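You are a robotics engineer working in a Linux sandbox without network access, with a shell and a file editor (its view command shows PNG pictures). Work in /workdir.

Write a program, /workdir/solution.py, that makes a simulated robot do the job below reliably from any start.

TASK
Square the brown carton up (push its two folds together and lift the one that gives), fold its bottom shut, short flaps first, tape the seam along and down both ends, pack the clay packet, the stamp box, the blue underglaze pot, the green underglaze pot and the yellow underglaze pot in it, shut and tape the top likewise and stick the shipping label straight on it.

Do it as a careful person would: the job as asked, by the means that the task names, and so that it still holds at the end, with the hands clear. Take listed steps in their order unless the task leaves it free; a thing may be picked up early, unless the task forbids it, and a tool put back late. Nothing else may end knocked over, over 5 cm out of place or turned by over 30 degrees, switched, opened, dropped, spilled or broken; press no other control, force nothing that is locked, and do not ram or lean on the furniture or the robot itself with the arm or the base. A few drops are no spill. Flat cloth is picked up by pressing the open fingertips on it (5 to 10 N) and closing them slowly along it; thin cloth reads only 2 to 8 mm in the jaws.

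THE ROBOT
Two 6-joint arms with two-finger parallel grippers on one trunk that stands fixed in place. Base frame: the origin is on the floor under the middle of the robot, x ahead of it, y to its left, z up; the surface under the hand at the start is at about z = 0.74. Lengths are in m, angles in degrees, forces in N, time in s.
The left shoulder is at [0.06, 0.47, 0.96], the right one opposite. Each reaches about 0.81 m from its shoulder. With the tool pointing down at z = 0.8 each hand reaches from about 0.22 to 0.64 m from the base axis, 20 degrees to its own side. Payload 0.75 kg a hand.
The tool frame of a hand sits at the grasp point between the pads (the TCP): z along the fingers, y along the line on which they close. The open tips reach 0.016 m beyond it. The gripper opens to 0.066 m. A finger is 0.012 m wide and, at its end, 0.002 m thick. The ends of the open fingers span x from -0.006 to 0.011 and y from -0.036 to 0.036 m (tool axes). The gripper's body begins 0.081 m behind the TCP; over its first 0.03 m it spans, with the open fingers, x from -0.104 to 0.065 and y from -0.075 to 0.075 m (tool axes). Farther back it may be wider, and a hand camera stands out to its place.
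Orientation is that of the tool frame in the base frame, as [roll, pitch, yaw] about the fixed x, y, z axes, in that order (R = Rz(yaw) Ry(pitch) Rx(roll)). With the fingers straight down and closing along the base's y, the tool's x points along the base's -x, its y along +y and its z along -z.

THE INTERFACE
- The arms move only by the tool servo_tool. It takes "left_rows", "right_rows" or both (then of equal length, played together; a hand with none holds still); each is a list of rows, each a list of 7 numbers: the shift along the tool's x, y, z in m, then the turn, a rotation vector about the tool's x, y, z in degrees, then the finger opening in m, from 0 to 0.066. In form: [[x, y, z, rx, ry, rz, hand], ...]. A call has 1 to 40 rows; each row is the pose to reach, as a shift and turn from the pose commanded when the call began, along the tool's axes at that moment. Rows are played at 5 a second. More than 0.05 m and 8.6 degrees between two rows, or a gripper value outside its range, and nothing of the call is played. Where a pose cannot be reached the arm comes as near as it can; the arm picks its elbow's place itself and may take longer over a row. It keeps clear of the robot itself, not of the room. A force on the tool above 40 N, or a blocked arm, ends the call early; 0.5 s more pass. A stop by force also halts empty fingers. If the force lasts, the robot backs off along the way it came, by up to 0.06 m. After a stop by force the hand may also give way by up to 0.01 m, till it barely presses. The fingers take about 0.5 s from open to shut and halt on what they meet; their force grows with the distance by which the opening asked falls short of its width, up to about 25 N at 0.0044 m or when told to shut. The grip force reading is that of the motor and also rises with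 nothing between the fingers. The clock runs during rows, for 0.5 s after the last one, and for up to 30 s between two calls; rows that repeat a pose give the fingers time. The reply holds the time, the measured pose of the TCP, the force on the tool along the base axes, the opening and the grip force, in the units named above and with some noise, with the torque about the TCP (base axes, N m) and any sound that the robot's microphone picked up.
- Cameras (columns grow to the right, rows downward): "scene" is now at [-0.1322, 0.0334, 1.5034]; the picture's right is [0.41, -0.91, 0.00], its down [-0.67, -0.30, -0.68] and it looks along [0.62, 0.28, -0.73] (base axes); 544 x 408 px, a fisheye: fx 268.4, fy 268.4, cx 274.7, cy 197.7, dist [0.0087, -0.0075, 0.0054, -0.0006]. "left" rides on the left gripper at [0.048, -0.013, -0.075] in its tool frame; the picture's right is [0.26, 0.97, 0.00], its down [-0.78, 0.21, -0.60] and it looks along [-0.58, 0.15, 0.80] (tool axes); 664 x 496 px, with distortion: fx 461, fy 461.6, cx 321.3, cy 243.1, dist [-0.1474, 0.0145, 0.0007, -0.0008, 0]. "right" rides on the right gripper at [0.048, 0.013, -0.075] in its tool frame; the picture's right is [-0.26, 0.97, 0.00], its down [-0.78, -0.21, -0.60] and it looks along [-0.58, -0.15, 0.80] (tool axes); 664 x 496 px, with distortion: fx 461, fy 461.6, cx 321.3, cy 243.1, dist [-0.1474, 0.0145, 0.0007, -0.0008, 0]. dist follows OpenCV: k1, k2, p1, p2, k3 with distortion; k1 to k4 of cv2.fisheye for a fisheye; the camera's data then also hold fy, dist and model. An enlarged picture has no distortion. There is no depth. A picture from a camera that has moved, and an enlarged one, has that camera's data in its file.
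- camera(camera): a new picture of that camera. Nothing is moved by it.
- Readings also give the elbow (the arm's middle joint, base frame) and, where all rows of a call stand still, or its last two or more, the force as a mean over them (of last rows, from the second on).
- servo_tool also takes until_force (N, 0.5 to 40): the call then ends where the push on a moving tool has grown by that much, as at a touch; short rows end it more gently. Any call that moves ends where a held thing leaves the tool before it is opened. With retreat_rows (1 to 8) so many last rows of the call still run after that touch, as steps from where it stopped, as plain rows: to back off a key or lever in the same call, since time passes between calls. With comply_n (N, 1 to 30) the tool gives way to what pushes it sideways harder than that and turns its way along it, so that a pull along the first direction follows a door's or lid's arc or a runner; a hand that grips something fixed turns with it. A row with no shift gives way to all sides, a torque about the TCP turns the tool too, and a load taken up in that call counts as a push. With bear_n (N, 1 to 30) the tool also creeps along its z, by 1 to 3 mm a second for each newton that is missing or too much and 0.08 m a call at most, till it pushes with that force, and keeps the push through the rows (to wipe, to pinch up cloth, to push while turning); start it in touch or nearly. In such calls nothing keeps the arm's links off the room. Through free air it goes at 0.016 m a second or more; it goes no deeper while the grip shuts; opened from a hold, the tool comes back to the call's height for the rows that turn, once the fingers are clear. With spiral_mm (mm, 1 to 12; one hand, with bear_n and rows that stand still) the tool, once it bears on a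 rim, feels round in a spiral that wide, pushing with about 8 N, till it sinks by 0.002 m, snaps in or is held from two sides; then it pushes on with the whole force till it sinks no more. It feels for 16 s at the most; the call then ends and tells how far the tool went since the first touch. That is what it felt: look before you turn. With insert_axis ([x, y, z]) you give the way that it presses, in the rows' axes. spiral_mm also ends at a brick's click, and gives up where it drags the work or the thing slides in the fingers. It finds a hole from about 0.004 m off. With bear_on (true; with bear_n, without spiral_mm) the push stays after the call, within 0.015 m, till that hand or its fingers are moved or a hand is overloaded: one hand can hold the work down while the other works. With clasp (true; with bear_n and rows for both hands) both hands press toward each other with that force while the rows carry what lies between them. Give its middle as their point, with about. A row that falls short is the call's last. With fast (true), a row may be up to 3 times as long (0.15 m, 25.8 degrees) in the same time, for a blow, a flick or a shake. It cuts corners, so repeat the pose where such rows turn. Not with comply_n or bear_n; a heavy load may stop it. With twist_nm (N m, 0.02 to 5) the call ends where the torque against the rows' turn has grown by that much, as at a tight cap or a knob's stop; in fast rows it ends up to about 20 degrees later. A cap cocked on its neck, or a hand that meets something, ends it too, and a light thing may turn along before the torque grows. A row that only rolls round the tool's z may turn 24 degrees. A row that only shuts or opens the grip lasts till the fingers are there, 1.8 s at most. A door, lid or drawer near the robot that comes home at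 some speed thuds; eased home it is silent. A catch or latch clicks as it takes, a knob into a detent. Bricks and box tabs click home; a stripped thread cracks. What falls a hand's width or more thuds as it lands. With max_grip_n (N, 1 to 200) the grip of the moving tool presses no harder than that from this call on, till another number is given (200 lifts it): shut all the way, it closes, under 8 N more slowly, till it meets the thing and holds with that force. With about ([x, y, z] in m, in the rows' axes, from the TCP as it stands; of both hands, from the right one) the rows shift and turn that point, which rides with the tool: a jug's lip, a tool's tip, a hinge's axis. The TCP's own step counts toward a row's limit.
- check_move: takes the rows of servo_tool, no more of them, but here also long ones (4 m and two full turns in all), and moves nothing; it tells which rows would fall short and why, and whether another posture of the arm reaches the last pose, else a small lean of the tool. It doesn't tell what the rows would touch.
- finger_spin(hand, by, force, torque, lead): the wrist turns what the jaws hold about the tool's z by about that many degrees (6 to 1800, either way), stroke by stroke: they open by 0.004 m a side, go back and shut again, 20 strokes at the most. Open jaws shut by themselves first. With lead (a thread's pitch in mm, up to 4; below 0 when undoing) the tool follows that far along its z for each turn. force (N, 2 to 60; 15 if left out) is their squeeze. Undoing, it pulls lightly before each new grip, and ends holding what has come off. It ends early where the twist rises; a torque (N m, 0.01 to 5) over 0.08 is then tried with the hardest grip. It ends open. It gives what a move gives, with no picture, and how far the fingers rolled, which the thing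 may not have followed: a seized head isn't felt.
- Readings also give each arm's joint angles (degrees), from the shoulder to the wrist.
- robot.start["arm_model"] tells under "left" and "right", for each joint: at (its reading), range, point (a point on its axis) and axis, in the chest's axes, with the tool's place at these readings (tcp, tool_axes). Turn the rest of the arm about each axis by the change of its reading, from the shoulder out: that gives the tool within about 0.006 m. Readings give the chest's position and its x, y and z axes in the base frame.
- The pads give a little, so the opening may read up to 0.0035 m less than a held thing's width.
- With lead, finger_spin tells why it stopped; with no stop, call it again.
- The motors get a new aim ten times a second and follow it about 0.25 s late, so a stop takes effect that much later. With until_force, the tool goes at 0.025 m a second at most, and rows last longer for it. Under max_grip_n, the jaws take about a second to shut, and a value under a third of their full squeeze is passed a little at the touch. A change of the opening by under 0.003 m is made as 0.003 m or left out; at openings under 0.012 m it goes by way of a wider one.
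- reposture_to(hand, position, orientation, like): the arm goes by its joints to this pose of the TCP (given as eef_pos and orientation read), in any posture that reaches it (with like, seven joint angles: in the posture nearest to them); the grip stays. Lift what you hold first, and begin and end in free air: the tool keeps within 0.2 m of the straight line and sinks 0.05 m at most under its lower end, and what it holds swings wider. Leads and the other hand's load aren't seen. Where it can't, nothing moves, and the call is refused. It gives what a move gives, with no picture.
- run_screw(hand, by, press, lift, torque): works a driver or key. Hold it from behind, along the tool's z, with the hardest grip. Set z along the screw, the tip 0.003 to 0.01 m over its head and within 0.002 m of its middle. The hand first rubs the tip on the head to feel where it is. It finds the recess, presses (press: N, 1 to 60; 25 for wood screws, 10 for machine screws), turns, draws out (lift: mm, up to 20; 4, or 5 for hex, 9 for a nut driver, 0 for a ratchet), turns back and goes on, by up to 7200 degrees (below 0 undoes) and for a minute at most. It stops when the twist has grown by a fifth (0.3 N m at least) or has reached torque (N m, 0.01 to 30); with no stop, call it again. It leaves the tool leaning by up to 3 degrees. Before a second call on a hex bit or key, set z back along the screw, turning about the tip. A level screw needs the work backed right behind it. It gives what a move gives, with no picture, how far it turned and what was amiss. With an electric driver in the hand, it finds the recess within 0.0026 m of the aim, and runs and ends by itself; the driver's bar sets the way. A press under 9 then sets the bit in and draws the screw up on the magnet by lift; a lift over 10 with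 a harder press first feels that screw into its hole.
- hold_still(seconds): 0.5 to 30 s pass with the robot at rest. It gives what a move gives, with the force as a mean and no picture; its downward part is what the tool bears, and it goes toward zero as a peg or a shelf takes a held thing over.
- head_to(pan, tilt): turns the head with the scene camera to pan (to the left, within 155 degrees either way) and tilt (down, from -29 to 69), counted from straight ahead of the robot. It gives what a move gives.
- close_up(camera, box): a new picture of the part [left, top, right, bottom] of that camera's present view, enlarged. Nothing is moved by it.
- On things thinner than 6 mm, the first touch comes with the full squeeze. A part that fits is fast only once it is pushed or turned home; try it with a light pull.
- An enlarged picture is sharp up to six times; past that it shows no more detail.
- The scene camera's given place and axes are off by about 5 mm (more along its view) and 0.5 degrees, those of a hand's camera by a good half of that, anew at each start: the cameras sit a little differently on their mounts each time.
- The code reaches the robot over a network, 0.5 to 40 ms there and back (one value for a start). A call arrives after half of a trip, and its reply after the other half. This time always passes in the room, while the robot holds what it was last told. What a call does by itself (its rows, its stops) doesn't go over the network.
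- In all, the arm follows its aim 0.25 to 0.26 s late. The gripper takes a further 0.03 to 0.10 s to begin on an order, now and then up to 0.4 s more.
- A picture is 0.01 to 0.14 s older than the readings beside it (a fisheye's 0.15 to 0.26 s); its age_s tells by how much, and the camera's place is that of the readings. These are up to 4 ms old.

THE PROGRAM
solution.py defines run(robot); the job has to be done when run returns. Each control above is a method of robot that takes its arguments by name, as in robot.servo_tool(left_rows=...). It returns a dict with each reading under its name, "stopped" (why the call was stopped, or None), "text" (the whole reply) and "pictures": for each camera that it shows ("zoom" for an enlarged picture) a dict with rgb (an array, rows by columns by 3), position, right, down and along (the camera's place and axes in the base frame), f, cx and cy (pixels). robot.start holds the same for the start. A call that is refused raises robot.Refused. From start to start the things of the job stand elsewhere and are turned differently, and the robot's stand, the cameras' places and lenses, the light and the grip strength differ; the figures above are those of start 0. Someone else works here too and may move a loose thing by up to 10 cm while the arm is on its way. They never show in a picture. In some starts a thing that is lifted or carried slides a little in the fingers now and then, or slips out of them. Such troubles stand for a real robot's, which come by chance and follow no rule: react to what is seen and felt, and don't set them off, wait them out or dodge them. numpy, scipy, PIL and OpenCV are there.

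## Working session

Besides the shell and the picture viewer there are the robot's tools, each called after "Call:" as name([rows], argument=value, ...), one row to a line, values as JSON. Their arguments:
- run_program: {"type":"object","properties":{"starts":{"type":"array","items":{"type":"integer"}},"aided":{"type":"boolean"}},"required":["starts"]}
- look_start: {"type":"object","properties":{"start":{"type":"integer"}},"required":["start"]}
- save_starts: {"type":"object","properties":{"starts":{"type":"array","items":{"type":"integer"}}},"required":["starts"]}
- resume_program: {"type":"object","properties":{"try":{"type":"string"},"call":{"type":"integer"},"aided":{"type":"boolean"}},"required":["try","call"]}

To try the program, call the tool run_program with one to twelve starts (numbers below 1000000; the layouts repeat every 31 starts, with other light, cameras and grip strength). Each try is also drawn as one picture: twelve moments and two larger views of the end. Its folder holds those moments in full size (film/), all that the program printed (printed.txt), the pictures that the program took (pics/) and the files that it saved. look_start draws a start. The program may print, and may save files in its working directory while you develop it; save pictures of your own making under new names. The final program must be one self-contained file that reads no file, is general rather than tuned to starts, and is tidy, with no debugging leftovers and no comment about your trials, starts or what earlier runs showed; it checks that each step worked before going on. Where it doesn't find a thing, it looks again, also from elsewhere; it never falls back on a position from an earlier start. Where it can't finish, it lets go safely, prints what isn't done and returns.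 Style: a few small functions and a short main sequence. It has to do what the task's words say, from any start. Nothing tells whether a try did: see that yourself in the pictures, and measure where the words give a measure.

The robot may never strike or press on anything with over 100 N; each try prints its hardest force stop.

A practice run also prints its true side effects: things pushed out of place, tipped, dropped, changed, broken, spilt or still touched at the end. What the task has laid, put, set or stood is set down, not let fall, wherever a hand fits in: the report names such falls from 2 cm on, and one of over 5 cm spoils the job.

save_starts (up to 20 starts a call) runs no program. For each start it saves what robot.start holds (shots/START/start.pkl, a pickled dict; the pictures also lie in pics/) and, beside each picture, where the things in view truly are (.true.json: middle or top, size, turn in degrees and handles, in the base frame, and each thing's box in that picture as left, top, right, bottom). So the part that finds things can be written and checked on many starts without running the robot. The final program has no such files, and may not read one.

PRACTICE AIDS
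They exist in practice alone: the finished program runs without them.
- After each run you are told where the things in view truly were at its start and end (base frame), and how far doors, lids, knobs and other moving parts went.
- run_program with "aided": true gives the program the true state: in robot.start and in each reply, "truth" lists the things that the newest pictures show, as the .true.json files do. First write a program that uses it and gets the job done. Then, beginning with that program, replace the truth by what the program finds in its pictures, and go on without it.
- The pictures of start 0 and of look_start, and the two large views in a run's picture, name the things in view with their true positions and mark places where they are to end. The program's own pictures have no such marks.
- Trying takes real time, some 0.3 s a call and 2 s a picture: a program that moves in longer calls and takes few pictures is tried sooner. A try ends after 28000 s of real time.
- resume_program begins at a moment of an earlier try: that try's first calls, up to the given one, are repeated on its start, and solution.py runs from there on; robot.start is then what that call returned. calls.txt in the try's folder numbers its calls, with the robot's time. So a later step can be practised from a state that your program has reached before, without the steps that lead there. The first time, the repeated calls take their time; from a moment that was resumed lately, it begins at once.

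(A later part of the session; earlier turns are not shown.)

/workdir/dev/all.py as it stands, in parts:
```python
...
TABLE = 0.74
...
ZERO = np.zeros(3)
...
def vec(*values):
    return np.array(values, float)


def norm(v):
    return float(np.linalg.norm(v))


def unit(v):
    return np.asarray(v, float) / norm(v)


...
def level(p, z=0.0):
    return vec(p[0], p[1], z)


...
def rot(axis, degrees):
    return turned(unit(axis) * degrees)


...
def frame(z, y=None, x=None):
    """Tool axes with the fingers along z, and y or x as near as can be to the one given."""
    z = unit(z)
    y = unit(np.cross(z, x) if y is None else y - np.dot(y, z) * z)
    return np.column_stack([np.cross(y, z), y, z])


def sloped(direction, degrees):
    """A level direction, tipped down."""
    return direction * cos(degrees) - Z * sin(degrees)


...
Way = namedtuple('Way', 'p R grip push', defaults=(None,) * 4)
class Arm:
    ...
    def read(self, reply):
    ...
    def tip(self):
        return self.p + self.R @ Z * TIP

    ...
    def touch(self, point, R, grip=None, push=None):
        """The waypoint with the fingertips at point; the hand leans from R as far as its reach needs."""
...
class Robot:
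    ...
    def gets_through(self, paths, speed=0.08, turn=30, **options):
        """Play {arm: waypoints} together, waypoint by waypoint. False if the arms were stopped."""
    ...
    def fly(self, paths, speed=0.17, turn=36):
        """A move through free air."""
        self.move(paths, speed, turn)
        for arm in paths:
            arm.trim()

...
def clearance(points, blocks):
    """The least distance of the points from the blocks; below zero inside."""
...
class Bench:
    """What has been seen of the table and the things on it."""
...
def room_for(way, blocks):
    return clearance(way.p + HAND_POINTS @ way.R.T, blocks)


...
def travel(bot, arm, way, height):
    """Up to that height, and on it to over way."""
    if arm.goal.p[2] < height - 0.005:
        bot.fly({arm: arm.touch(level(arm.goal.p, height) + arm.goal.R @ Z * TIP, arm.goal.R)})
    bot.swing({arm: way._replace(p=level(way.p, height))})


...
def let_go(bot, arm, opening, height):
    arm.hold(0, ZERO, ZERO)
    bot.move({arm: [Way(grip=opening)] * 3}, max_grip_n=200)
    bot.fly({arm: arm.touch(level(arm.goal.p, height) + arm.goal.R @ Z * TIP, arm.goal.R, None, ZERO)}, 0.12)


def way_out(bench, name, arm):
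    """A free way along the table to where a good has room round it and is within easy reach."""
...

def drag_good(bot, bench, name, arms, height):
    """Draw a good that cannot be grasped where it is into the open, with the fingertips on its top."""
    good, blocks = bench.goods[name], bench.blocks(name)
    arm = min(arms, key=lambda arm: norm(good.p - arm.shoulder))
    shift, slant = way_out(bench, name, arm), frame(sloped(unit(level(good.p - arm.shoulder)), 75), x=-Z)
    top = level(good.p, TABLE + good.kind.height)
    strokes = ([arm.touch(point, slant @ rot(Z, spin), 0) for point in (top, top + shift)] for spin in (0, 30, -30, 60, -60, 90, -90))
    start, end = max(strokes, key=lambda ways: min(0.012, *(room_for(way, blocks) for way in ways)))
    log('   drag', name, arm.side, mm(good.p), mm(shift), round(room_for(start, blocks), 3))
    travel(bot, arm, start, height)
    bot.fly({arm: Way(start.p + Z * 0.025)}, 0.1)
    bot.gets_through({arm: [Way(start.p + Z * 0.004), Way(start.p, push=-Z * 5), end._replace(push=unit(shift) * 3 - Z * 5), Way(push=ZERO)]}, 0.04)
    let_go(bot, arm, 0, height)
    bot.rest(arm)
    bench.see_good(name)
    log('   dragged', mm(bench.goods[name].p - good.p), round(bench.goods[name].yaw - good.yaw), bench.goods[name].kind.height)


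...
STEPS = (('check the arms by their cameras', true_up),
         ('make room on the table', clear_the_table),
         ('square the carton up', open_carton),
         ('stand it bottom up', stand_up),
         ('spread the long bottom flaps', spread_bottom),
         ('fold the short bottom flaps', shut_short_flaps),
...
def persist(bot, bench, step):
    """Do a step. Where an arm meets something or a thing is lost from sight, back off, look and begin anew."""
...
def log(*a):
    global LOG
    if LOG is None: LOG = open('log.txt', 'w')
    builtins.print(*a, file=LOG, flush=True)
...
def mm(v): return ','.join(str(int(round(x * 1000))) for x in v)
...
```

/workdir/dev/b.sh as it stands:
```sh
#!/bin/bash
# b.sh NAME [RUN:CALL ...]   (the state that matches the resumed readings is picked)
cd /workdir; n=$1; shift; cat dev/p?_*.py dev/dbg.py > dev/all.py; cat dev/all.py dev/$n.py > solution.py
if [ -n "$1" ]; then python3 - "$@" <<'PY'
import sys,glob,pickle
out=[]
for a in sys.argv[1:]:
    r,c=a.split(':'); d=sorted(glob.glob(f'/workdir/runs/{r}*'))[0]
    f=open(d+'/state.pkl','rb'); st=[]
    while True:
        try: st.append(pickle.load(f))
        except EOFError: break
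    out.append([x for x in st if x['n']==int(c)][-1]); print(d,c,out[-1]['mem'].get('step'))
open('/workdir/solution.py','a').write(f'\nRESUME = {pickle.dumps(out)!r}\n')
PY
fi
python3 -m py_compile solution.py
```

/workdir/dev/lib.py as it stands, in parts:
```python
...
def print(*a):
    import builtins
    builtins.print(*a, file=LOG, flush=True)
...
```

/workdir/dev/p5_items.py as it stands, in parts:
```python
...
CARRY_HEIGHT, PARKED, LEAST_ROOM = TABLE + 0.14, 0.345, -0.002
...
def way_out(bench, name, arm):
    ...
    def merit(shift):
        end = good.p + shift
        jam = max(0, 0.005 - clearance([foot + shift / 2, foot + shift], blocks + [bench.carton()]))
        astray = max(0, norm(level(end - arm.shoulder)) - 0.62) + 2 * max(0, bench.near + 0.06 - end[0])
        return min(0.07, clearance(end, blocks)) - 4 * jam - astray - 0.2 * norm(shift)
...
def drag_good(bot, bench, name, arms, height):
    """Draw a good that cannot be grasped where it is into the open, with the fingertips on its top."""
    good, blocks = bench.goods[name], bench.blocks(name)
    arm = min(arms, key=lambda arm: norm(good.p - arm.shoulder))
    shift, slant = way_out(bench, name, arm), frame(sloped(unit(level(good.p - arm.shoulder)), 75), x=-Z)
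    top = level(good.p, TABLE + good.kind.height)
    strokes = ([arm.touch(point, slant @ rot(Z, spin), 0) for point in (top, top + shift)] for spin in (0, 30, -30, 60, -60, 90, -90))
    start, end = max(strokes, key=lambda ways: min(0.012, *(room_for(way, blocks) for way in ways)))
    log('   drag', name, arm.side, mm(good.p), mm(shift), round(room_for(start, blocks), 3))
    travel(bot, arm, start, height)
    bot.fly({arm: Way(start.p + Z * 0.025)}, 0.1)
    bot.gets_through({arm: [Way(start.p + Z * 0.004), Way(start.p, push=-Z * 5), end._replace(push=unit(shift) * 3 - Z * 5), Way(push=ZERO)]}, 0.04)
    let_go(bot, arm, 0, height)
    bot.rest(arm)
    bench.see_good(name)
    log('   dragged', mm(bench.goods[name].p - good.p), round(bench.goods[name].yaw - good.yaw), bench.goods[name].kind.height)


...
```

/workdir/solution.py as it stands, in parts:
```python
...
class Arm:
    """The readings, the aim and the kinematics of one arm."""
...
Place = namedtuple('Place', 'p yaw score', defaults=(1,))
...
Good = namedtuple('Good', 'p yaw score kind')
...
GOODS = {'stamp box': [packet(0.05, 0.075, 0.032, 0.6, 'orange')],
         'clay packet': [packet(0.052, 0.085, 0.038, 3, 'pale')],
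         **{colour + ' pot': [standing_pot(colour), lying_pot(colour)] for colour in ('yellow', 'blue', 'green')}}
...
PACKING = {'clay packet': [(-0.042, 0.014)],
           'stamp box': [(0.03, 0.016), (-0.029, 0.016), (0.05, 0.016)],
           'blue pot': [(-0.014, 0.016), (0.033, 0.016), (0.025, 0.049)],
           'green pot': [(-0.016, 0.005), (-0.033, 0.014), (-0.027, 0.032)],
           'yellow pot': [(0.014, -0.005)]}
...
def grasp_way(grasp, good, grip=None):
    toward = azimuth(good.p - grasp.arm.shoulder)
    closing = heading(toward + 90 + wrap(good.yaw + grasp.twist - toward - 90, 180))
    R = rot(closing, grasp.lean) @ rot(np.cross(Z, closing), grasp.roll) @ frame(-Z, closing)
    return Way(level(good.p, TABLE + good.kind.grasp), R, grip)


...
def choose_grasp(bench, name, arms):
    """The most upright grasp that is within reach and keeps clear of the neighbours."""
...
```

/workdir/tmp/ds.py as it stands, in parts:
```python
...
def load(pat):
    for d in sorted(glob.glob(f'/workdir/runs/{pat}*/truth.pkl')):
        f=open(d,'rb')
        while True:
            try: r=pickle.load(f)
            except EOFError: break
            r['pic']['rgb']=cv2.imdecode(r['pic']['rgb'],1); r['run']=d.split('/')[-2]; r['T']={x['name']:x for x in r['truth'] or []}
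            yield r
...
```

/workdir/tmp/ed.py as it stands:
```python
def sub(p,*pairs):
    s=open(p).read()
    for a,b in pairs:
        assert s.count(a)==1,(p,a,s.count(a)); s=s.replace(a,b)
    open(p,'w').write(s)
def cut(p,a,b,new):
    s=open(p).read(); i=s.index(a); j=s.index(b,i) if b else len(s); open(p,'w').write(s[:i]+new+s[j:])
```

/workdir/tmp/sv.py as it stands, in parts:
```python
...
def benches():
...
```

Call:
run_program(starts=[187,197,195], aided=true)

```text
start 187: the program ran to its end; ended at 232 s after 129 calls; force stops 0; side effects: none; picture: runs/175_start187/film.png
truly, at the start (base frame, m): brown carton middle [0.4, -0.123, 0.742], turned -75.0 degrees; clay packet middle [0.319, 0.255, 0.759], turned 60.0 degrees; brown carton inside top [0.352, -0.136, 0.818], turned -75.0 degrees; stamp box middle [0.437, 0.167, 0.756], turned -42.0 degrees; blue underglaze pot middle [0.304, 0.118, 0.763], turned -109.0 degrees; green underglaze pot middle [0.544, 0.303, 0.763], turned -123.0 degrees; yellow underglaze pot middle [0.596, -0.082, 0.763], turned 82.0 degrees; shipping label middle [0.561, 0.172, 0.815], turned -121.0 degrees; brown carton left bottom flap middle [0.304, -0.113, 0.748], turned to 0.0 degrees (shut 90.0, open 0.0); brown carton front bottom flap middle [0.31, -0.148, 0.742], turned to 0.0 degrees (shut 90.0, open 0.0); brown carton left wall middle [0.391, -0.089, 0.748], turned to 2.0 degrees (shut 90.0, open 0.0); red wedge middle [0.425, 0.736, 0.797], turned -90.0 degrees; slip funnel middle [0.425, 0.787, 0.769], turned -90.0 degrees; brown carton left top flap middle [0.478, -0.066, 0.748], turned to 0.0 degrees (shut 90.0, open 0.0); slip funnel middle [0.425, 0.833, 0.769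], turned -90.0 degrees; middle mould piece middle [0.435, 0.614, 0.779], turned -98.0 degrees
truly, at the end (base frame, m): brown carton middle [0.4, -0.123, 0.742], turned -75.0 degrees; clay packet middle [0.276, 0.539, 0.759], turned 90.0 degrees; brown carton inside top [0.352, -0.136, 0.818], turned -75.0 degrees; stamp box middle [0.358, 0.45, 0.756], turned -91.0 degrees; blue underglaze pot middle [0.277, 0.452, 0.763], turned -113.0 degrees; green underglaze pot middle [0.279, 0.357, 0.763], turned -153.0 degrees; yellow underglaze pot middle [0.336, 0.361, 0.763], turned 102.0 degrees; shipping label middle [0.561, 0.172, 0.815], turned -121.0 degrees; middle mould piece middle [0.5, 0.529, 0.779], turned -85.0 degrees; middle mould piece middle [0.435, 0.614, 0.779], turned -98.0 degrees; label feeder middle [0.584, 0.158, 0.777], turned -121.0 degrees; pressure block middle [0.545, 0.615, 0.775], turned -86.0 degrees; brown carton right bottom flap middle [0.362, -0.325, 0.744], turned to -0.0 degrees (shut 90.0, open 0.0); brown carton back bottom flap middle [0.349, -0.293, 0.751], turned to 0.0 degrees (shut 90.0, open 0.0); red tape gun middle [0.5, -0.441, 0.769], turned 14.0 degrees; red wedge middle [0.425, 0.736, 0.797], turned -90.0 degrees
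truly, parts that move: brown carton left bottom flap turns from 90 (shut) to 0 (open) degrees: 0 at the start, 0 to 0 on the way, 0 at the end; brown carton front bottom flap turns from 90 (shut) to 0 (open) degrees: 0 at the start, 0 to 0 on the way, 0 at the end; brown carton left wall turns from 90 (shut) to 0 (open) degrees: 2 at the start, 2 to 2 on the way, 2 at the end; brown carton left top flap turns from 90 (shut) to 0 (open) degrees: 0 at the start, 0 to 0 on the way, 0 at the end; brown carton back bottom flap turns from 90 (shut) to 0 (open) degrees: 0 at the start, 0 to 0 on the way, 0 at the end; brown carton back wall turns from 90 (shut) to 0 (open) degrees: 178 at the start, 178 to 178 on the way, 178 at the end; brown carton front top flap turns from 90 (shut) to 0 (open) degrees: 0 at the start, 0 to 0 on the way, 0 at the end; brown carton back top flap turns from 90 (shut) to 0 (open) degrees: 0 at the start, 0 to 0 on the way, 0 at the end

start 197: the program ran to its end; ended at 216 s after 108 calls; force stops 0; side effects: none; picture: runs/175_start197/film.png
truly, at the start (base frame, m): brown carton middle [0.428, -0.102, 0.742], turned -63.0 degrees; clay packet middle [0.41, 0.199, 0.759], turned -79.0 degrees; brown carton inside top [0.384, -0.125, 0.818], turned -63.0 degrees; stamp box middle [0.604, 0.064, 0.756], turned -74.0 degrees; blue underglaze pot middle [0.32, 0.207, 0.763], turned -107.0 degrees; green underglaze pot middle [0.281, 0.053, 0.763], turned -88.0 degrees; yellow underglaze pot middle [0.401, 0.116, 0.763], turned 140.0 degrees; shipping label middle [0.539, 0.188, 0.815], turned -85.0 degrees; brown carton left bottom flap middle [0.332, -0.112, 0.748], turned to 0.0 degrees (shut 90.0, open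 0.0); brown carton front bottom flap middle [0.345, -0.145, 0.742], turned to 0.0 degrees (shut 90.0, open 0.0); brown carton left wall middle [0.412, -0.071, 0.748], turned to 2.0 degrees (shut 90.0, open 0.0); label feeder middle [0.564, 0.19, 0.777], turned -85.0 degrees; brown carton back bottom flap middle [0.414, -0.278, 0.751], turned to 0.0 degrees (shut 90.0, open 0.0); brown carton left top flap middle [0.492, -0.029, 0.748], turned to 0.0 degrees (shut 90.0, open 0.0); brown carton back wall middle [0.497, -0.235, 0.751], turned to 178.0 degrees (shut 90.0, open 0.0); brown carton front top flap middle [0.512, -0.058, 0.742], turned to 0.0 degrees (shut 90.0, open 0.0)
truly, at the end (base frame, m): brown carton middle [0.428, -0.102, 0.742], turned -63.0 degrees; clay packet middle [0.27, 0.451, 0.759], turned -89.0 degrees; brown carton inside top [0.384, -0.125, 0.818], turned -63.0 degrees; stamp box middle [0.265, 0.629, 0.756], turned -84.0 degrees; blue underglaze pot middle [0.271, 0.54, 0.763], turned -107.0 degrees; green underglaze pot middle [0.35, 0.451, 0.763], turned -85.0 degrees; yellow underglaze pot middle [0.271, 0.36, 0.763], turned 137.0 degrees; shipping label middle [0.539, 0.188, 0.815], turned -85.0 degrees; red wedge middle [0.425, 0.686, 0.797], turned -90.0 degrees; middle mould piece middle [0.435, 0.564, 0.779], turned -98.0 degrees; slip funnel middle [0.425, 0.737, 0.769], turned -90.0 degrees; slip funnel middle [0.425, 0.783, 0.769], turned -90.0 degrees; funnel stand middle [0.425, 0.783, 0.751], turned -90.0 degrees; slip funnel middle [0.425, 0.829, 0.769], turned -90.0 degrees; middle mould piece middle [0.5, 0.479, 0.779], turned -85.0 degrees; pressure block middle [0.545, 0.565, 0.775], turned -86.0 degrees
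truly, parts that move: brown carton left bottom flap turns from 90 (shut) to 0 (open) degrees: 0 at the start, 0 to 0 on the way, 0 at the end; brown carton front bottom flap turns from 90 (shut) to 0 (open) degrees: 0 at the start, 0 to 0 on the way, 0 at the end; brown carton left wall turns from 90 (shut) to 0 (open) degrees: 2 at the start, 2 to 2 on the way, 2 at the end; brown carton back bottom flap turns from 90 (shut) to 0 (open) degrees: 0 at the start, 0 to 0 on the way, 0 at the end; brown carton left top flap turns from 90 (shut) to 0 (open) degrees: 0 at the start, 0 to 0 on the way, 0 at the end; brown carton back wall turns from 90 (shut) to 0 (open) degrees: 178 at the start, 178 to 178 on the way, 178 at the end; brown carton front top flap turns from 90 (shut) to 0 (open) degrees: 0 at the start, 0 to 0 on the way, 0 at the end; brown carton back top flap turns from 90 (shut) to 0 (open) degrees: 0 at the start, 0 to 0 on the way, 0 at the end

start 195: the program ran to its end; ended at 305 s after 157 calls; force stops 0; side effects: none; picture: runs/175_start195/film.png
truly, at the start (base frame, m): brown carton middle [0.363, -0.195, 0.742], turned -86.0 degrees; clay packet middle [0.446, 0.2, 0.759], turned 29.0 degrees; brown carton inside top [0.314, -0.198, 0.818], turned -86.0 degrees; stamp box middle [0.42, -0.003, 0.756], turned 84.0 degrees; blue underglaze pot middle [0.304, 0.158, 0.763], turned 99.0 degrees; green underglaze pot middle [0.534, -0.096, 0.763], turned 158.0 degrees; yellow underglaze pot middle [0.318, 0.009, 0.763], turned -107.0 degrees; shipping label middle [0.624, 0.099, 0.815], turned -82.0 degrees; brown carton left wall middle [0.361, -0.16, 0.748], turned to 2.0 degrees (shut 90.0, open 0.0);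 brown carton left bottom flap middle [0.271, -0.166, 0.748], turned to 0.0 degrees (shut 90.0, open 0.0); brown carton left top flap middle [0.451, -0.154, 0.748], turned to 0.0 degrees (shut 90.0, open 0.0); brown carton front bottom flap middle [0.27, -0.201, 0.742], turned to 0.0 degrees (shut 90.0, open 0.0); brown carton front top flap middle [0.457, -0.188, 0.742], turned to 0.0 degrees (shut 90.0, open 0.0); brown carton back wall middle [0.373, -0.344, 0.751], turned to 178.0 degrees (shut 90.0, open 0.0); brown carton back bottom flap middle [0.28, -0.35, 0.751], turned to 0.0 degrees (shut 90.0, open 0.0); brown carton back top flap middle [0.467, -0.338, 0.751], turned to 0.0 degrees (shut 90.0, open 0.0)
truly, at the end (base frame, m): brown carton middle [0.363, -0.195, 0.742], turned -86.0 degrees; clay packet middle [0.265, 0.452, 0.759], turned 91.0 degrees; brown carton inside top [0.314, -0.198, 0.818], turned -86.0 degrees; stamp box middle [0.363, 0.365, 0.756], turned 92.0 degrees; blue underglaze pot middle [0.263, 0.542, 0.763], turned 99.0 degrees; green underglaze pot middle [0.356, 0.455, 0.76], turned -90.0 degrees; yellow underglaze pot middle [0.325, 0.542, 0.763], turned -106.0 degrees; shipping label middle [0.624, 0.099, 0.815], turned -82.0 degrees; middle mould piece middle [0.435, 0.563, 0.779], turned -98.0 degrees; middle mould piece middle [0.5, 0.478, 0.779], turned -85.0 degrees; pressure block middle [0.545, 0.565, 0.775], turned -86.0 degrees; red wedge middle [0.425, 0.686, 0.797], turned -90.0 degrees; slip funnel middle [0.425, 0.737, 0.769], turned -90.0 degrees; brown carton back bottom flap middle [0.28, -0.35, 0.751], turned to 0.0 degrees (shut 90.0, open 0.0); slip funnel middle [0.425, 0.783, 0.769], turned -90.0 degrees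; brown carton back wall middle [0.373, -0.344, 0.751], turned to 178.0 degrees (shut 90.0, open 0.0)
truly, parts that move: brown carton left wall turns from 90 (shut) to 0 (open) degrees: 2 at the start, 2 to 2 on the way, 2 at the end; brown carton left bottom flap turns from 90 (shut) to 0 (open) degrees: 0 at the start, 0 to 0 on the way, 0 at the end; brown carton left top flap turns from 90 (shut) to 0 (open) degrees: 0 at the start, 0 to 0 on the way, 0 at the end; brown carton front bottom flap turns from 90 (shut) to 0 (open) degrees: 0 at the start, 0 to 0 on the way, 0 at the end; brown carton front top flap turns from 90 (shut) to 0 (open) degrees: 0 at the start, 0 to 0 on the way, 0 at the end; brown carton back wall turns from 90 (shut) to 0 (open) degrees: 178 at the start, 178 to 178 on the way, 178 at the end; brown carton back bottom flap turns from 90 (shut) to 0 (open) degrees: 0 at the start, 0 to 0 on the way, 0 at the end; brown carton back top flap turns from 90 (shut) to 0 (open) degrees: 0 at the start, 0 to 0 on the way, 0 at the end
```

```bash
cd /workdir && cp dev/old/final_r174.py solution.py; for d in runs/175_*; do echo $d; sed -n '/^##/,$p' $d/log.txt | grep -v "^   down\|^   grip" | cut -c1-150; done
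```

```text
runs/175_start187
## 42
   seen clay packet ('-1,-1,0', 0, np.float64(0.65), 0.038)
   ! 49 persist>clear_the_table>shift>pick>lift>gets_through stopped in row 5 (left hand): the held thing left the tool; the commanded pose is now the
49 L p320,254,883 e0,0,0 r0,0,0 f0,0,-3 w37 q41,6,119,-2,54,8 |
   seen clay packet ('-1,0,0', 0, np.float64(0.65), 0.038)
   ! 64 persist>clear_the_table>shift>set_down>gets_through stopped in row 3 (left hand): the force on the tool changed by as much as was asked; the c
64 L p276,540,776 e0,0,0 r0,0,0 f2,1,-2 w52 q-17,9,147,-2,24,-18 |
   seen blue pot ('0,0,0', 0, np.float64(0.8), 0.046)
   seen stamp box ('-1,1,0', 2, np.float64(0.63), 0.032)
   seen green pot ('0,1,0', 0, np.float64(0.73), 0.046)
   seen yellow pot ('-2,-1,0', 0, np.float64(0.83), 0.046)
   seen yellow pot ('0,0,0', 0, np.float64(0.75), 0.046)
done 129
runs/175_start195
## 42
   drag stamp box right 423,-1,740 30,0,0 0.043
   dragged 33,-1,0 0 0.032
   drag clay packet left 448,202,740 30,0,0 0.081
   dragged 29,-2,0 0 0.038
   drag yellow pot left 321,11,740 29,8,0 0.07
   dragged 33,8,0 0 0.046
   drag blue pot left 306,159,740 30,0,0 0.107
   dragged 34,-1,0 0 0.046
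   drag green pot right 536,-94,740 -15,-26,0 0.045
   dragged -3,-15,0 -16 0.042
   seen blue pot ('3,-6,0', 0, np.float64(0.79), 0.046)
   seen clay packet ('5,-7,0', 0, np.float64(0.72), 0.038)
   seen yellow pot ('1,-6,0', 0, np.float64(0.82), 0.046)
   seen stamp box ('2,-8,0', -2, np.float64(0.64), 0.032)
   seen green pot ('4,-1,0', -5, np.float64(0.63), 0.042)
   seen green pot ('1,-5,0', -1, np.float64(0.66), 0.042)
done 157
runs/175_start197
## 40
   seen blue pot ('1,0,0', 0, np.float64(0.74), 0.046)
   seen clay packet ('2,1,0', -1, np.float64(0.69), 0.038)
   seen green pot ('1,1,0', 0, np.float64(0.71), 0.046)
   seen yellow pot ('2,0,0', 0, np.float64(0.83), 0.046)
   drag stamp box left 604,63,740 -50,0,0 -0.002
   dragged -48,3,0 1 0.032
   seen stamp box ('4,0,0', 1, np.float64(0.83), 0.032)
done 108
```

```bash
cd /workdir && cat > tmp/e.py <<'E'
exec(open('tmp/ed.py').read())
sub('dev/p5_items.py',("    top = level(good.p, TABLE + good.kind.height)\n    strokes","    top = level(good.p - unit(shift) * 0.008, TABLE + good.kind.height)  # behind the middle, or a pot would tip\n    strokes"),
("jam = max(0, 0.005 - clearance(","jam = max(0, 0.01 - clearance("))
E
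python3 tmp/e.py; cat > dev/e176.py <<'E'
def force(b,B,n,to,arms):
    global way_out
    keep=way_out; way_out=lambda bench,name,arm: level(to)-level(bench.goods[name].p)
    drag_good(b,B,n,arms,CARRY_HEIGHT); way_out=keep
def main(b):
    b.quiet=True; B=b.bench=Bench(b); b.mem['step']='cal'; persist(b,B,STEPS[0][1]); b.mem['step']='clear'; log('##',b.n)
    p=B.goods['stamp box'].p[:2]
    if norm(p-(.437,.167))<.015:
        force(b,B,'stamp box',vec(.499,.229,0),[b.left]); force(b,B,'yellow pot',vec(.655,-.03,0),[b.right])
    else:
        force(b,B,'stamp box',vec(.635,-.007,0),[b.left])
    log('-- set'); persist(b,B,STEPS[1][1]); log('done',b.n)
E
dev/b.sh e176
```

```text
(no output)
```

Call:
run_program(starts=[187,197], aided=true)

```text
start 187: the program ran to its end; ended at 308 s after 157 calls; force stops 0; side effects: none; picture: runs/176_start187/film.png
truly, at the start (base frame, m): brown carton middle [0.4, -0.123, 0.742], turned -75.0 degrees; clay packet middle [0.319, 0.255, 0.759], turned 60.0 degrees; brown carton inside top [0.352, -0.136, 0.818], turned -75.0 degrees; stamp box middle [0.437, 0.167, 0.756], turned -42.0 degrees; blue underglaze pot middle [0.304, 0.118, 0.763], turned -109.0 degrees; green underglaze pot middle [0.544, 0.303, 0.763], turned -123.0 degrees; yellow underglaze pot middle [0.596, -0.082, 0.763], turned 82.0 degrees; shipping label middle [0.561, 0.172, 0.815], turned -121.0 degrees; brown carton left bottom flap middle [0.304, -0.113, 0.748], turned to 0.0 degrees (shut 90.0, open 0.0); brown carton front bottom flap middle [0.31, -0.148, 0.742], turned to 0.0 degrees (shut 90.0, open 0.0); brown carton left wall middle [0.391, -0.089, 0.748], turned to 2.0 degrees (shut 90.0, open 0.0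); red wedge middle [0.425, 0.736, 0.797], turned -90.0 degrees; slip funnel middle [0.425, 0.787, 0.769], turned -90.0 degrees; brown carton left top flap middle [0.478, -0.066, 0.748], turned to 0.0 degrees (shut 90.0, open 0.0); slip funnel middle [0.425, 0.833, 0.769], turned -90.0 degrees; middle mould piece middle [0.435, 0.614, 0.779], turned -98.0 degrees
truly, at the end (base frame, m): brown carton middle [0.4, -0.123, 0.742], turned -75.0 degrees; clay packet middle [0.277, 0.541, 0.759], turned 91.0 degrees; brown carton inside top [0.352, -0.136, 0.818], turned -75.0 degrees; stamp box middle [0.353, 0.45, 0.756], turned -90.0 degrees; blue underglaze pot middle [0.276, 0.451, 0.763], turned -109.0 degrees; green underglaze pot middle [0.276, 0.36, 0.763], turned -93.0 degrees; yellow underglaze pot middle [0.333, 0.36, 0.76], turned -92.0 degrees; shipping label middle [0.561, 0.172, 0.815], turned -121.0 degrees; middle mould piece middle [0.435, 0.614, 0.779], turned -98.0 degrees; label feeder middle [0.584, 0.158, 0.777], turned -121.0 degrees; pressure block middle [0.545, 0.615, 0.775], turned -86.0 degrees; brown carton right bottom flap middle [0.362, -0.325, 0.744], turned to -0.0 degrees (shut 90.0, open 0.0); brown carton back bottom flap middle [0.349, -0.293, 0.751], turned to 0.0 degrees (shut 90.0, open 0.0); red tape gun middle [0.5, -0.441, 0.769], turned 14.0 degrees; red wedge middle [0.425, 0.736, 0.797], turned -90.0 degrees; brown carton right wall middle [0.449, -0.302, 0.744], turned to 2.0 degrees (shut 90.0, open 0.0)
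truly, parts that move: brown carton left bottom flap turns from 90 (shut) to 0 (open) degrees: 0 at the start, 0 to 0 on the way, 0 at the end; brown carton front bottom flap turns from 90 (shut) to 0 (open) degrees: 0 at the start, 0 to 0 on the way, 0 at the end; brown carton left wall turns from 90 (shut) to 0 (open) degrees: 2 at the start, 2 to 2 on the way, 2 at the end; brown carton left top flap turns from 90 (shut) to 0 (open) degrees: 0 at the start, 0 to 0 on the way, 0 at the end; brown carton back bottom flap turns from 90 (shut) to 0 (open) degrees: 0 at the start, 0 to 0 on the way, 0 at the end; brown carton back wall turns from 90 (shut) to 0 (open) degrees: 178 at the start, 178 to 178 on the way, 178 at the end; brown carton front top flap turns from 90 (shut) to 0 (open) degrees: 0 at the start, 0 to 0 on the way, 0 at the end; brown carton back top flap turns from 90 (shut) to 0 (open) degrees: 0 at the start, 0 to 0 on the way, 0 at the end

start 197: the program ran to its end; ended at 238 s after 116 calls; force stops 0; side effects: none; picture: runs/176_start197/film.png
truly, at the start (base frame, m): brown carton middle [0.428, -0.102, 0.742], turned -63.0 degrees; clay packet middle [0.41, 0.199, 0.759], turned -79.0 degrees; brown carton inside top [0.384, -0.125, 0.818], turned -63.0 degrees; stamp box middle [0.604, 0.064, 0.756], turned -74.0 degrees; blue underglaze pot middle [0.32, 0.207, 0.763], turned -107.0 degrees; green underglaze pot middle [0.281, 0.053, 0.763], turned -88.0 degrees; yellow underglaze pot middle [0.401, 0.116, 0.763], turned 140.0 degrees; shipping label middle [0.539, 0.188, 0.815], turned -85.0 degrees; brown carton left bottom flap middle [0.332, -0.112, 0.748], turned to 0.0 degrees (shut 90.0, open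 0.0); brown carton front bottom flap middle [0.345, -0.145, 0.742], turned to 0.0 degrees (shut 90.0, open 0.0); brown carton left wall middle [0.412, -0.071, 0.748], turned to 2.0 degrees (shut 90.0, open 0.0); label feeder middle [0.564, 0.19, 0.777], turned -85.0 degrees; brown carton back bottom flap middle [0.414, -0.278, 0.751], turned to 0.0 degrees (shut 90.0, open 0.0); brown carton left top flap middle [0.492, -0.029, 0.748], turned to 0.0 degrees (shut 90.0, open 0.0); brown carton back wall middle [0.497, -0.235, 0.751], turned to 178.0 degrees (shut 90.0, open 0.0); brown carton front top flap middle [0.512, -0.058, 0.742], turned to 0.0 degrees (shut 90.0, open 0.0)
truly, at the end (base frame, m): brown carton middle [0.428, -0.102, 0.742], turned -63.0 degrees; clay packet middle [0.268, 0.451, 0.759], turned -90.0 degrees; brown carton inside top [0.384, -0.125, 0.818], turned -63.0 degrees; stamp box middle [0.353, 0.363, 0.756], turned -179.0 degrees; blue underglaze pot middle [0.271, 0.541, 0.763], turned -108.0 degrees; green underglaze pot middle [0.352, 0.45, 0.763], turned -88.0 degrees; yellow underglaze pot middle [0.271, 0.359, 0.763], turned 139.0 degrees; shipping label middle [0.537, 0.19, 0.815], turned -87.0 degrees; middle mould piece middle [0.5, 0.479, 0.779], turned -85.0 degrees; middle mould piece middle [0.435, 0.564, 0.779], turned -98.0 degrees; label feeder middle [0.563, 0.191, 0.777], turned -87.0 degrees; red wedge middle [0.425, 0.686, 0.797], turned -90.0 degrees; red tape gun middle [0.497, -0.556, 0.769], turned -8.0 degrees; brown carton back bottom flap middle [0.414, -0.278, 0.751], turned to 0.0 degrees (shut 90.0, open 0.0); slip funnel middle [0.425, 0.737, 0.769], turned -90.0 degrees; brown carton left top flap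 middle [0.492, -0.029, 0.748], turned to 0.0 degrees (shut 90.0, open 0.0)
truly, parts that move: brown carton left bottom flap turns from 90 (shut) to 0 (open) degrees: 0 at the start, 0 to 0 on the way, 0 at the end; brown carton front bottom flap turns from 90 (shut) to 0 (open) degrees: 0 at the start, 0 to 0 on the way, 0 at the end; brown carton left wall turns from 90 (shut) to 0 (open) degrees: 2 at the start, 2 to 2 on the way, 2 at the end; brown carton back bottom flap turns from 90 (shut) to 0 (open) degrees: 0 at the start, 0 to 0 on the way, 0 at the end; brown carton left top flap turns from 90 (shut) to 0 (open) degrees: 0 at the start, 0 to 0 on the way, 0 at the end; brown carton back wall turns from 90 (shut) to 0 (open) degrees: 178 at the start, 178 to 178 on the way, 178 at the end; brown carton front top flap turns from 90 (shut) to 0 (open) degrees: 0 at the start, 0 to 0 on the way, 0 at the end; brown carton back top flap turns from 90 (shut) to 0 (open) degrees: 0 at the start, 0 to 0 on the way, 0 at the end
```

```bash
cd /workdir && cp dev/old/final_r174.py solution.py; for d in runs/176_*; do echo $d; sed -n '/^##/,$p' $d/log.txt | grep -v "^   down\|^   grip" | cut -c1-150; done
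```

```text
runs/176_start187
## 42
   drag stamp box left 437,166,740 62,63,0 0.043
   dragged 63,58,0 1 0.032
   drag yellow pot right 596,-81,740 59,51,0 0.138
   dragged 62,50,0 0 0.046
-- set
   seen clay packet ('-2,-1,0', 0, np.float64(0.65), 0.038)
   seen blue pot ('-1,0,0', 0, np.float64(0.79), 0.046)
   drag stamp box left 499,224,740 -43,25,0 0.013
   dragged -41,23,0 0 0.032
   seen stamp box ('-1,1,0', 1, np.float64(0.65), 0.032)
   seen green pot ('0,1,0', 0, np.float64(0.71), 0.046)
   drag yellow pot right 658,-31,740 -61,-35,0 0.08
   dragged -23,-14,0 -55 0.042
   drag yellow pot right 635,-45,740 -61,-35,0 0.089
   dragged -55,-40,0 -1 0.042
   seen yellow pot ('1,-1,0', -2, np.float64(0.67), 0.042)
   seen yellow pot ('-2,-2,0', 0, np.float64(0.76), 0.042)
done 157
runs/176_start197
## 40
   drag stamp box left 604,63,740 31,-70,0 0.001
   dragged 38,-48,0 2 0.032
-- set
   seen blue pot ('2,1,0', 0, np.float64(0.75), 0.046)
   seen clay packet ('1,0,0', -2, np.float64(0.71), 0.038)
   ! 70 persist>clear_the_table>shift>set_down>gets_through stopped in row 3 (left hand): the force on the tool changed by as much as was asked; the c
70 L p274,450,773 e0,0,0 r0,0,0 f3,-1,-6 w52 q4,8,149,2,25,4 |
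   seen green pot ('1,0,0', 0, np.float64(0.71), 0.046)
   seen yellow pot ('1,0,0', 0, np.float64(0.82), 0.046)
   drag stamp box left 643,15,740 -61,35,0 0.013
   dragged -37,26,0 0 0.032
   seen stamp box ('4,-1,0', 0, np.float64(0.75), 0.032)
done 116
```

```bash
cd /workdir && cat > tmp/e.py <<'E'
exec(open('tmp/ed.py').read())
cut('dev/p5_items.py','def drag_good(','    let_go(bot, arm, 0, height)','''def drag_ways(bench, name, arm):
    """Ways for the fingertips on a good's top, from and to. They press behind its middle, or a pot would tip."""
    good, shift = bench.goods[name], way_out(bench, name, arm)
    top = level(good.p - unit(shift) * 0.008, TABLE + good.kind.height)
    slant = frame(sloped(unit(level(top - arm.shoulder)), 75), x=-Z)
    for spin in (0, 30, -30, 60, -60, 90, -90):
        yield arm, *(arm.touch(point, slant @ rot(Z, spin), 0) for point in (top, top + shift))


def drag_good(bot, bench, name, arms, height):
    """Draw a good that cannot be grasped where it is into the open."""
    good, blocks = bench.goods[name], bench.blocks(name)

    def ease(arm, *ways):
        away = norm(level(good.p - arm.shoulder))
        return min(0.012, *(room_for(way, blocks) for way in ways)) - max(0.02 * away, away - 0.73)
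    arm, start, end = max((drag for arm in arms for drag in drag_ways(bench, name, arm)), key=lambda drag: ease(*drag))
    log('   drag', name, arm.side, mm(good.p), mm(end.p - start.p), round(room_for(start, blocks), 3), round(room_for(end, blocks), 3))
    travel(bot, arm, start, height)
    bot.fly({arm: Way(start.p + Z * 0.025)}, 0.1)
    pull = unit(end.p - start.p) * 3 - Z * 5
    bot.gets_through({arm: [Way(start.p + Z * 0.004), Way(start.p, push=-Z * 5), end._replace(push=pull), Way(push=ZERO)]}, 0.04)
''')
E
python3 tmp/e.py; cat dev/p?_*.py dev/dbg.py > dev/all.py
cat > tmp/sv3.py <<'E'
import sys; sys.path.insert(0,'tmp'); from sv import *
class Bot:
    def __getattr__(s,k): return lambda *a,**kw: True
A.log=lambda *a: print(*a) if a[0]=='   drag' else None
A.travel=A.let_go=lambda *a: None
for k,b,arms in benches():
    for kk,n,p in ((11,'stamp box',(.643,.015)),(11,'stamp box',(.629,-.007)),(11,'stamp box',(.604,.063)),(1,'stamp box',(.5,.23)),(1,'yellow pot',(.658,-.031)),(1,'blue pot',(.27,.45))):
        if k==kk:
            keep=dict(b.goods); b.goods[n]=b.goods[n]._replace(p=vec(*p,TABLE)); b.see_good=lambda n:None; t=time.time(); drag_good(Bot(),b,n,arms,.88); print('     ',round(time.time()-t,2)); b.goods=keep
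E
python3 tmp/sv3.py; python3 dev/final.py | tail -2; sed -n '/^def way_out/,/^def set_down/p' solution.py
```

```text
   drag stamp box left 643,15,740 -56,32,5 0.016 0.004
      0.1
   drag stamp box right 629,-7,740 -11,-46,3 0.106 0.141
      0.1
   drag stamp box left 604,63,740 -48,-2,1 0.001 0.002
      0.1
   drag stamp box left 500,230,740 -48,13,0 0.015 0.046
      0.1
   drag yellow pot right 658,-31,740 -56,-32,5 0.079 0.11
      0.1
   drag blue pot left 270,450,740 30,0,0 0.122 0.101
      0.1
undefined set() unused set()
2387 lines; over 120: 0 over 140: 0 functions 249
def way_out(bench, name, arm):
    """A free way along the table to where a good has room round it and is within easy reach."""
    good, blocks = bench.goods[name], bench.blocks(name)
    foot = good.p + np.array(list(product((-0.5, 0, 0.5), (-0.5, 0, 0.5), [0]))) * good.kind[:3] @ rot(Z, -good.yaw)

    def merit(shift):
        end = good.p + shift
        jam = max(0, 0.01 - clearance([foot + shift / 2, foot + shift], blocks + [bench.carton()]))
        astray = max(0, norm(level(end - arm.shoulder)) - 0.62) + 2 * max(0, bench.near + 0.06 - end[0])
        return min(0.07, clearance(end, blocks)) - 4 * jam - astray - 0.2 * norm(shift)
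    return max((heading(angle) * length for angle in range(0, 360, 15) for length in (0.03, 0.05, 0.07)), key=merit)


def drag_ways(bench, name, arm):
    """Ways for the fingertips on a good's top, from and to. They press behind its middle, or a pot would tip."""
    good, shift = bench.goods[name], way_out(bench, name, arm)
    top = level(good.p - unit(shift) * 0.008, TABLE + good.kind.height)
    slant = frame(sloped(unit(level(top - arm.shoulder)), 75), x=-Z)
    for spin in (0, 30, -30, 60, -60, 90, -90):
        yield arm, *(arm.touch(point, slant @ rot(Z, spin), 0) for point in (top, top + shift))


def drag_good(bot, bench, name, arms, height):
    """Draw a good that cannot be grasped where it is into the open."""
    good, blocks = bench.goods[name], bench.blocks(name)

    def ease(arm, *ways):
        away = norm(level(good.p - arm.shoulder))
        return min(0.012, *(room_for(way, blocks) for way in ways)) - max(0.02 * away, away - 0.73)
    arm, start, end = max((drag for arm in arms for drag in drag_ways(bench, name, arm)), key=lambda drag: ease(*drag))
    travel(bot, arm, start, height)
    bot.fly({arm: Way(start.p + Z * 0.025)}, 0.1)
    pull = unit(end.p - start.p) * 3 - Z * 5
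    bot.gets_through({arm: [Way(start.p + Z * 0.004), Way(start.p, push=-Z * 5),
                            end._replace(push=pull), Way(push=ZERO)]}, 0.04)
    let_go(bot, arm, 0, height)
    bot.rest(arm)
    bench.see_good(name)


def pick(bot, bench, name, arms, height):
    """The grasp, and how far the hand found the good from where the head's camera sees it."""
    for attempt in range(10):
        good, grasp = bench.goods[name], choose_grasp(bench, name, arms)
        if not grasp or attempt == 5:
            drag_good(bot, bench, name, arms, height)
            continue
        arm, way = grasp.arm, grasp_way(grasp, good, OPEN)
        seen = look_closely(bot, arm, way, name, good, height) or (attempt > 1 and good)
        if seen and (seen.kind is not good.kind or norm(seen.p - good.p) > 0.016):
            bench.goods[name] = seen
        elif seen and lift(bot, arm, Way(level(seen.p, way.p[2]), rot(Z, seen.yaw - good.yaw) @ way.R),
                           good.kind, height):
            return grasp, seen.p - good.p
        else:
            let_go(bot, arm, OPEN, height)
            bot.rest(arm)
            bench.see_good(name)
    raise Failure(f'the {name} cannot be picked up')


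def set_down(bot, arm, kind, point, height):
```

```bash
cd /workdir && cat > tmp/sv4.py <<'E'
import sys,glob; sys.path.insert(0,'dev'); import all as A; from all import *
A.LEAST_ROOM=-1; out=[]
for f in sorted(glob.glob('runs/1[45]*/state.pkl')):
    with open(f,'rb') as h:
        try:
            while True:
                st=pickle.load(h)
                if st['mem'].get('step')=='pack': break
        except Exception: continue
    B=st['bench']; b=Bench.__new__(Bench)
    b.__dict__.update(near=B['near'],left=B['left'],label=Place(*B['label']),goods={n:Good(*p[:3],GOODS[n][p[3]]) for n,p in B['goods'].items()})
    a=Arm.__new__(Arm); a.__dict__.update(st['left'])
    for n in PACKING:
        if n in b.goods:
            g=choose_grasp(b,n,[a]); out.append((round(room_for(grasp_way(g,b.goods[n]),b.blocks(n))*1000) if g else -99,f.split('/')[1],n)); del b.goods[n]
print(len(out),sorted(out)[:8])
E
timeout 300 python3 tmp/sv4.py; cp solution.py dev/old/final_r177.py; mkdir -p dev/old/r177 && cp dev/p?_*.py dev/old/r177/
```

```text
220 [(8, '149_start133', 'stamp box'), (8, '150_start1094', 'stamp box'), (13, '142_start139', 'yellow pot'), (13, '149_start1102', 'stamp box'), (14, '150_start1077', 'clay packet'), (14, '150_start130', 'clay packet'), (18, '142_start132', 'blue pot'), (18, '142_start135', 'yellow pot')]
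```

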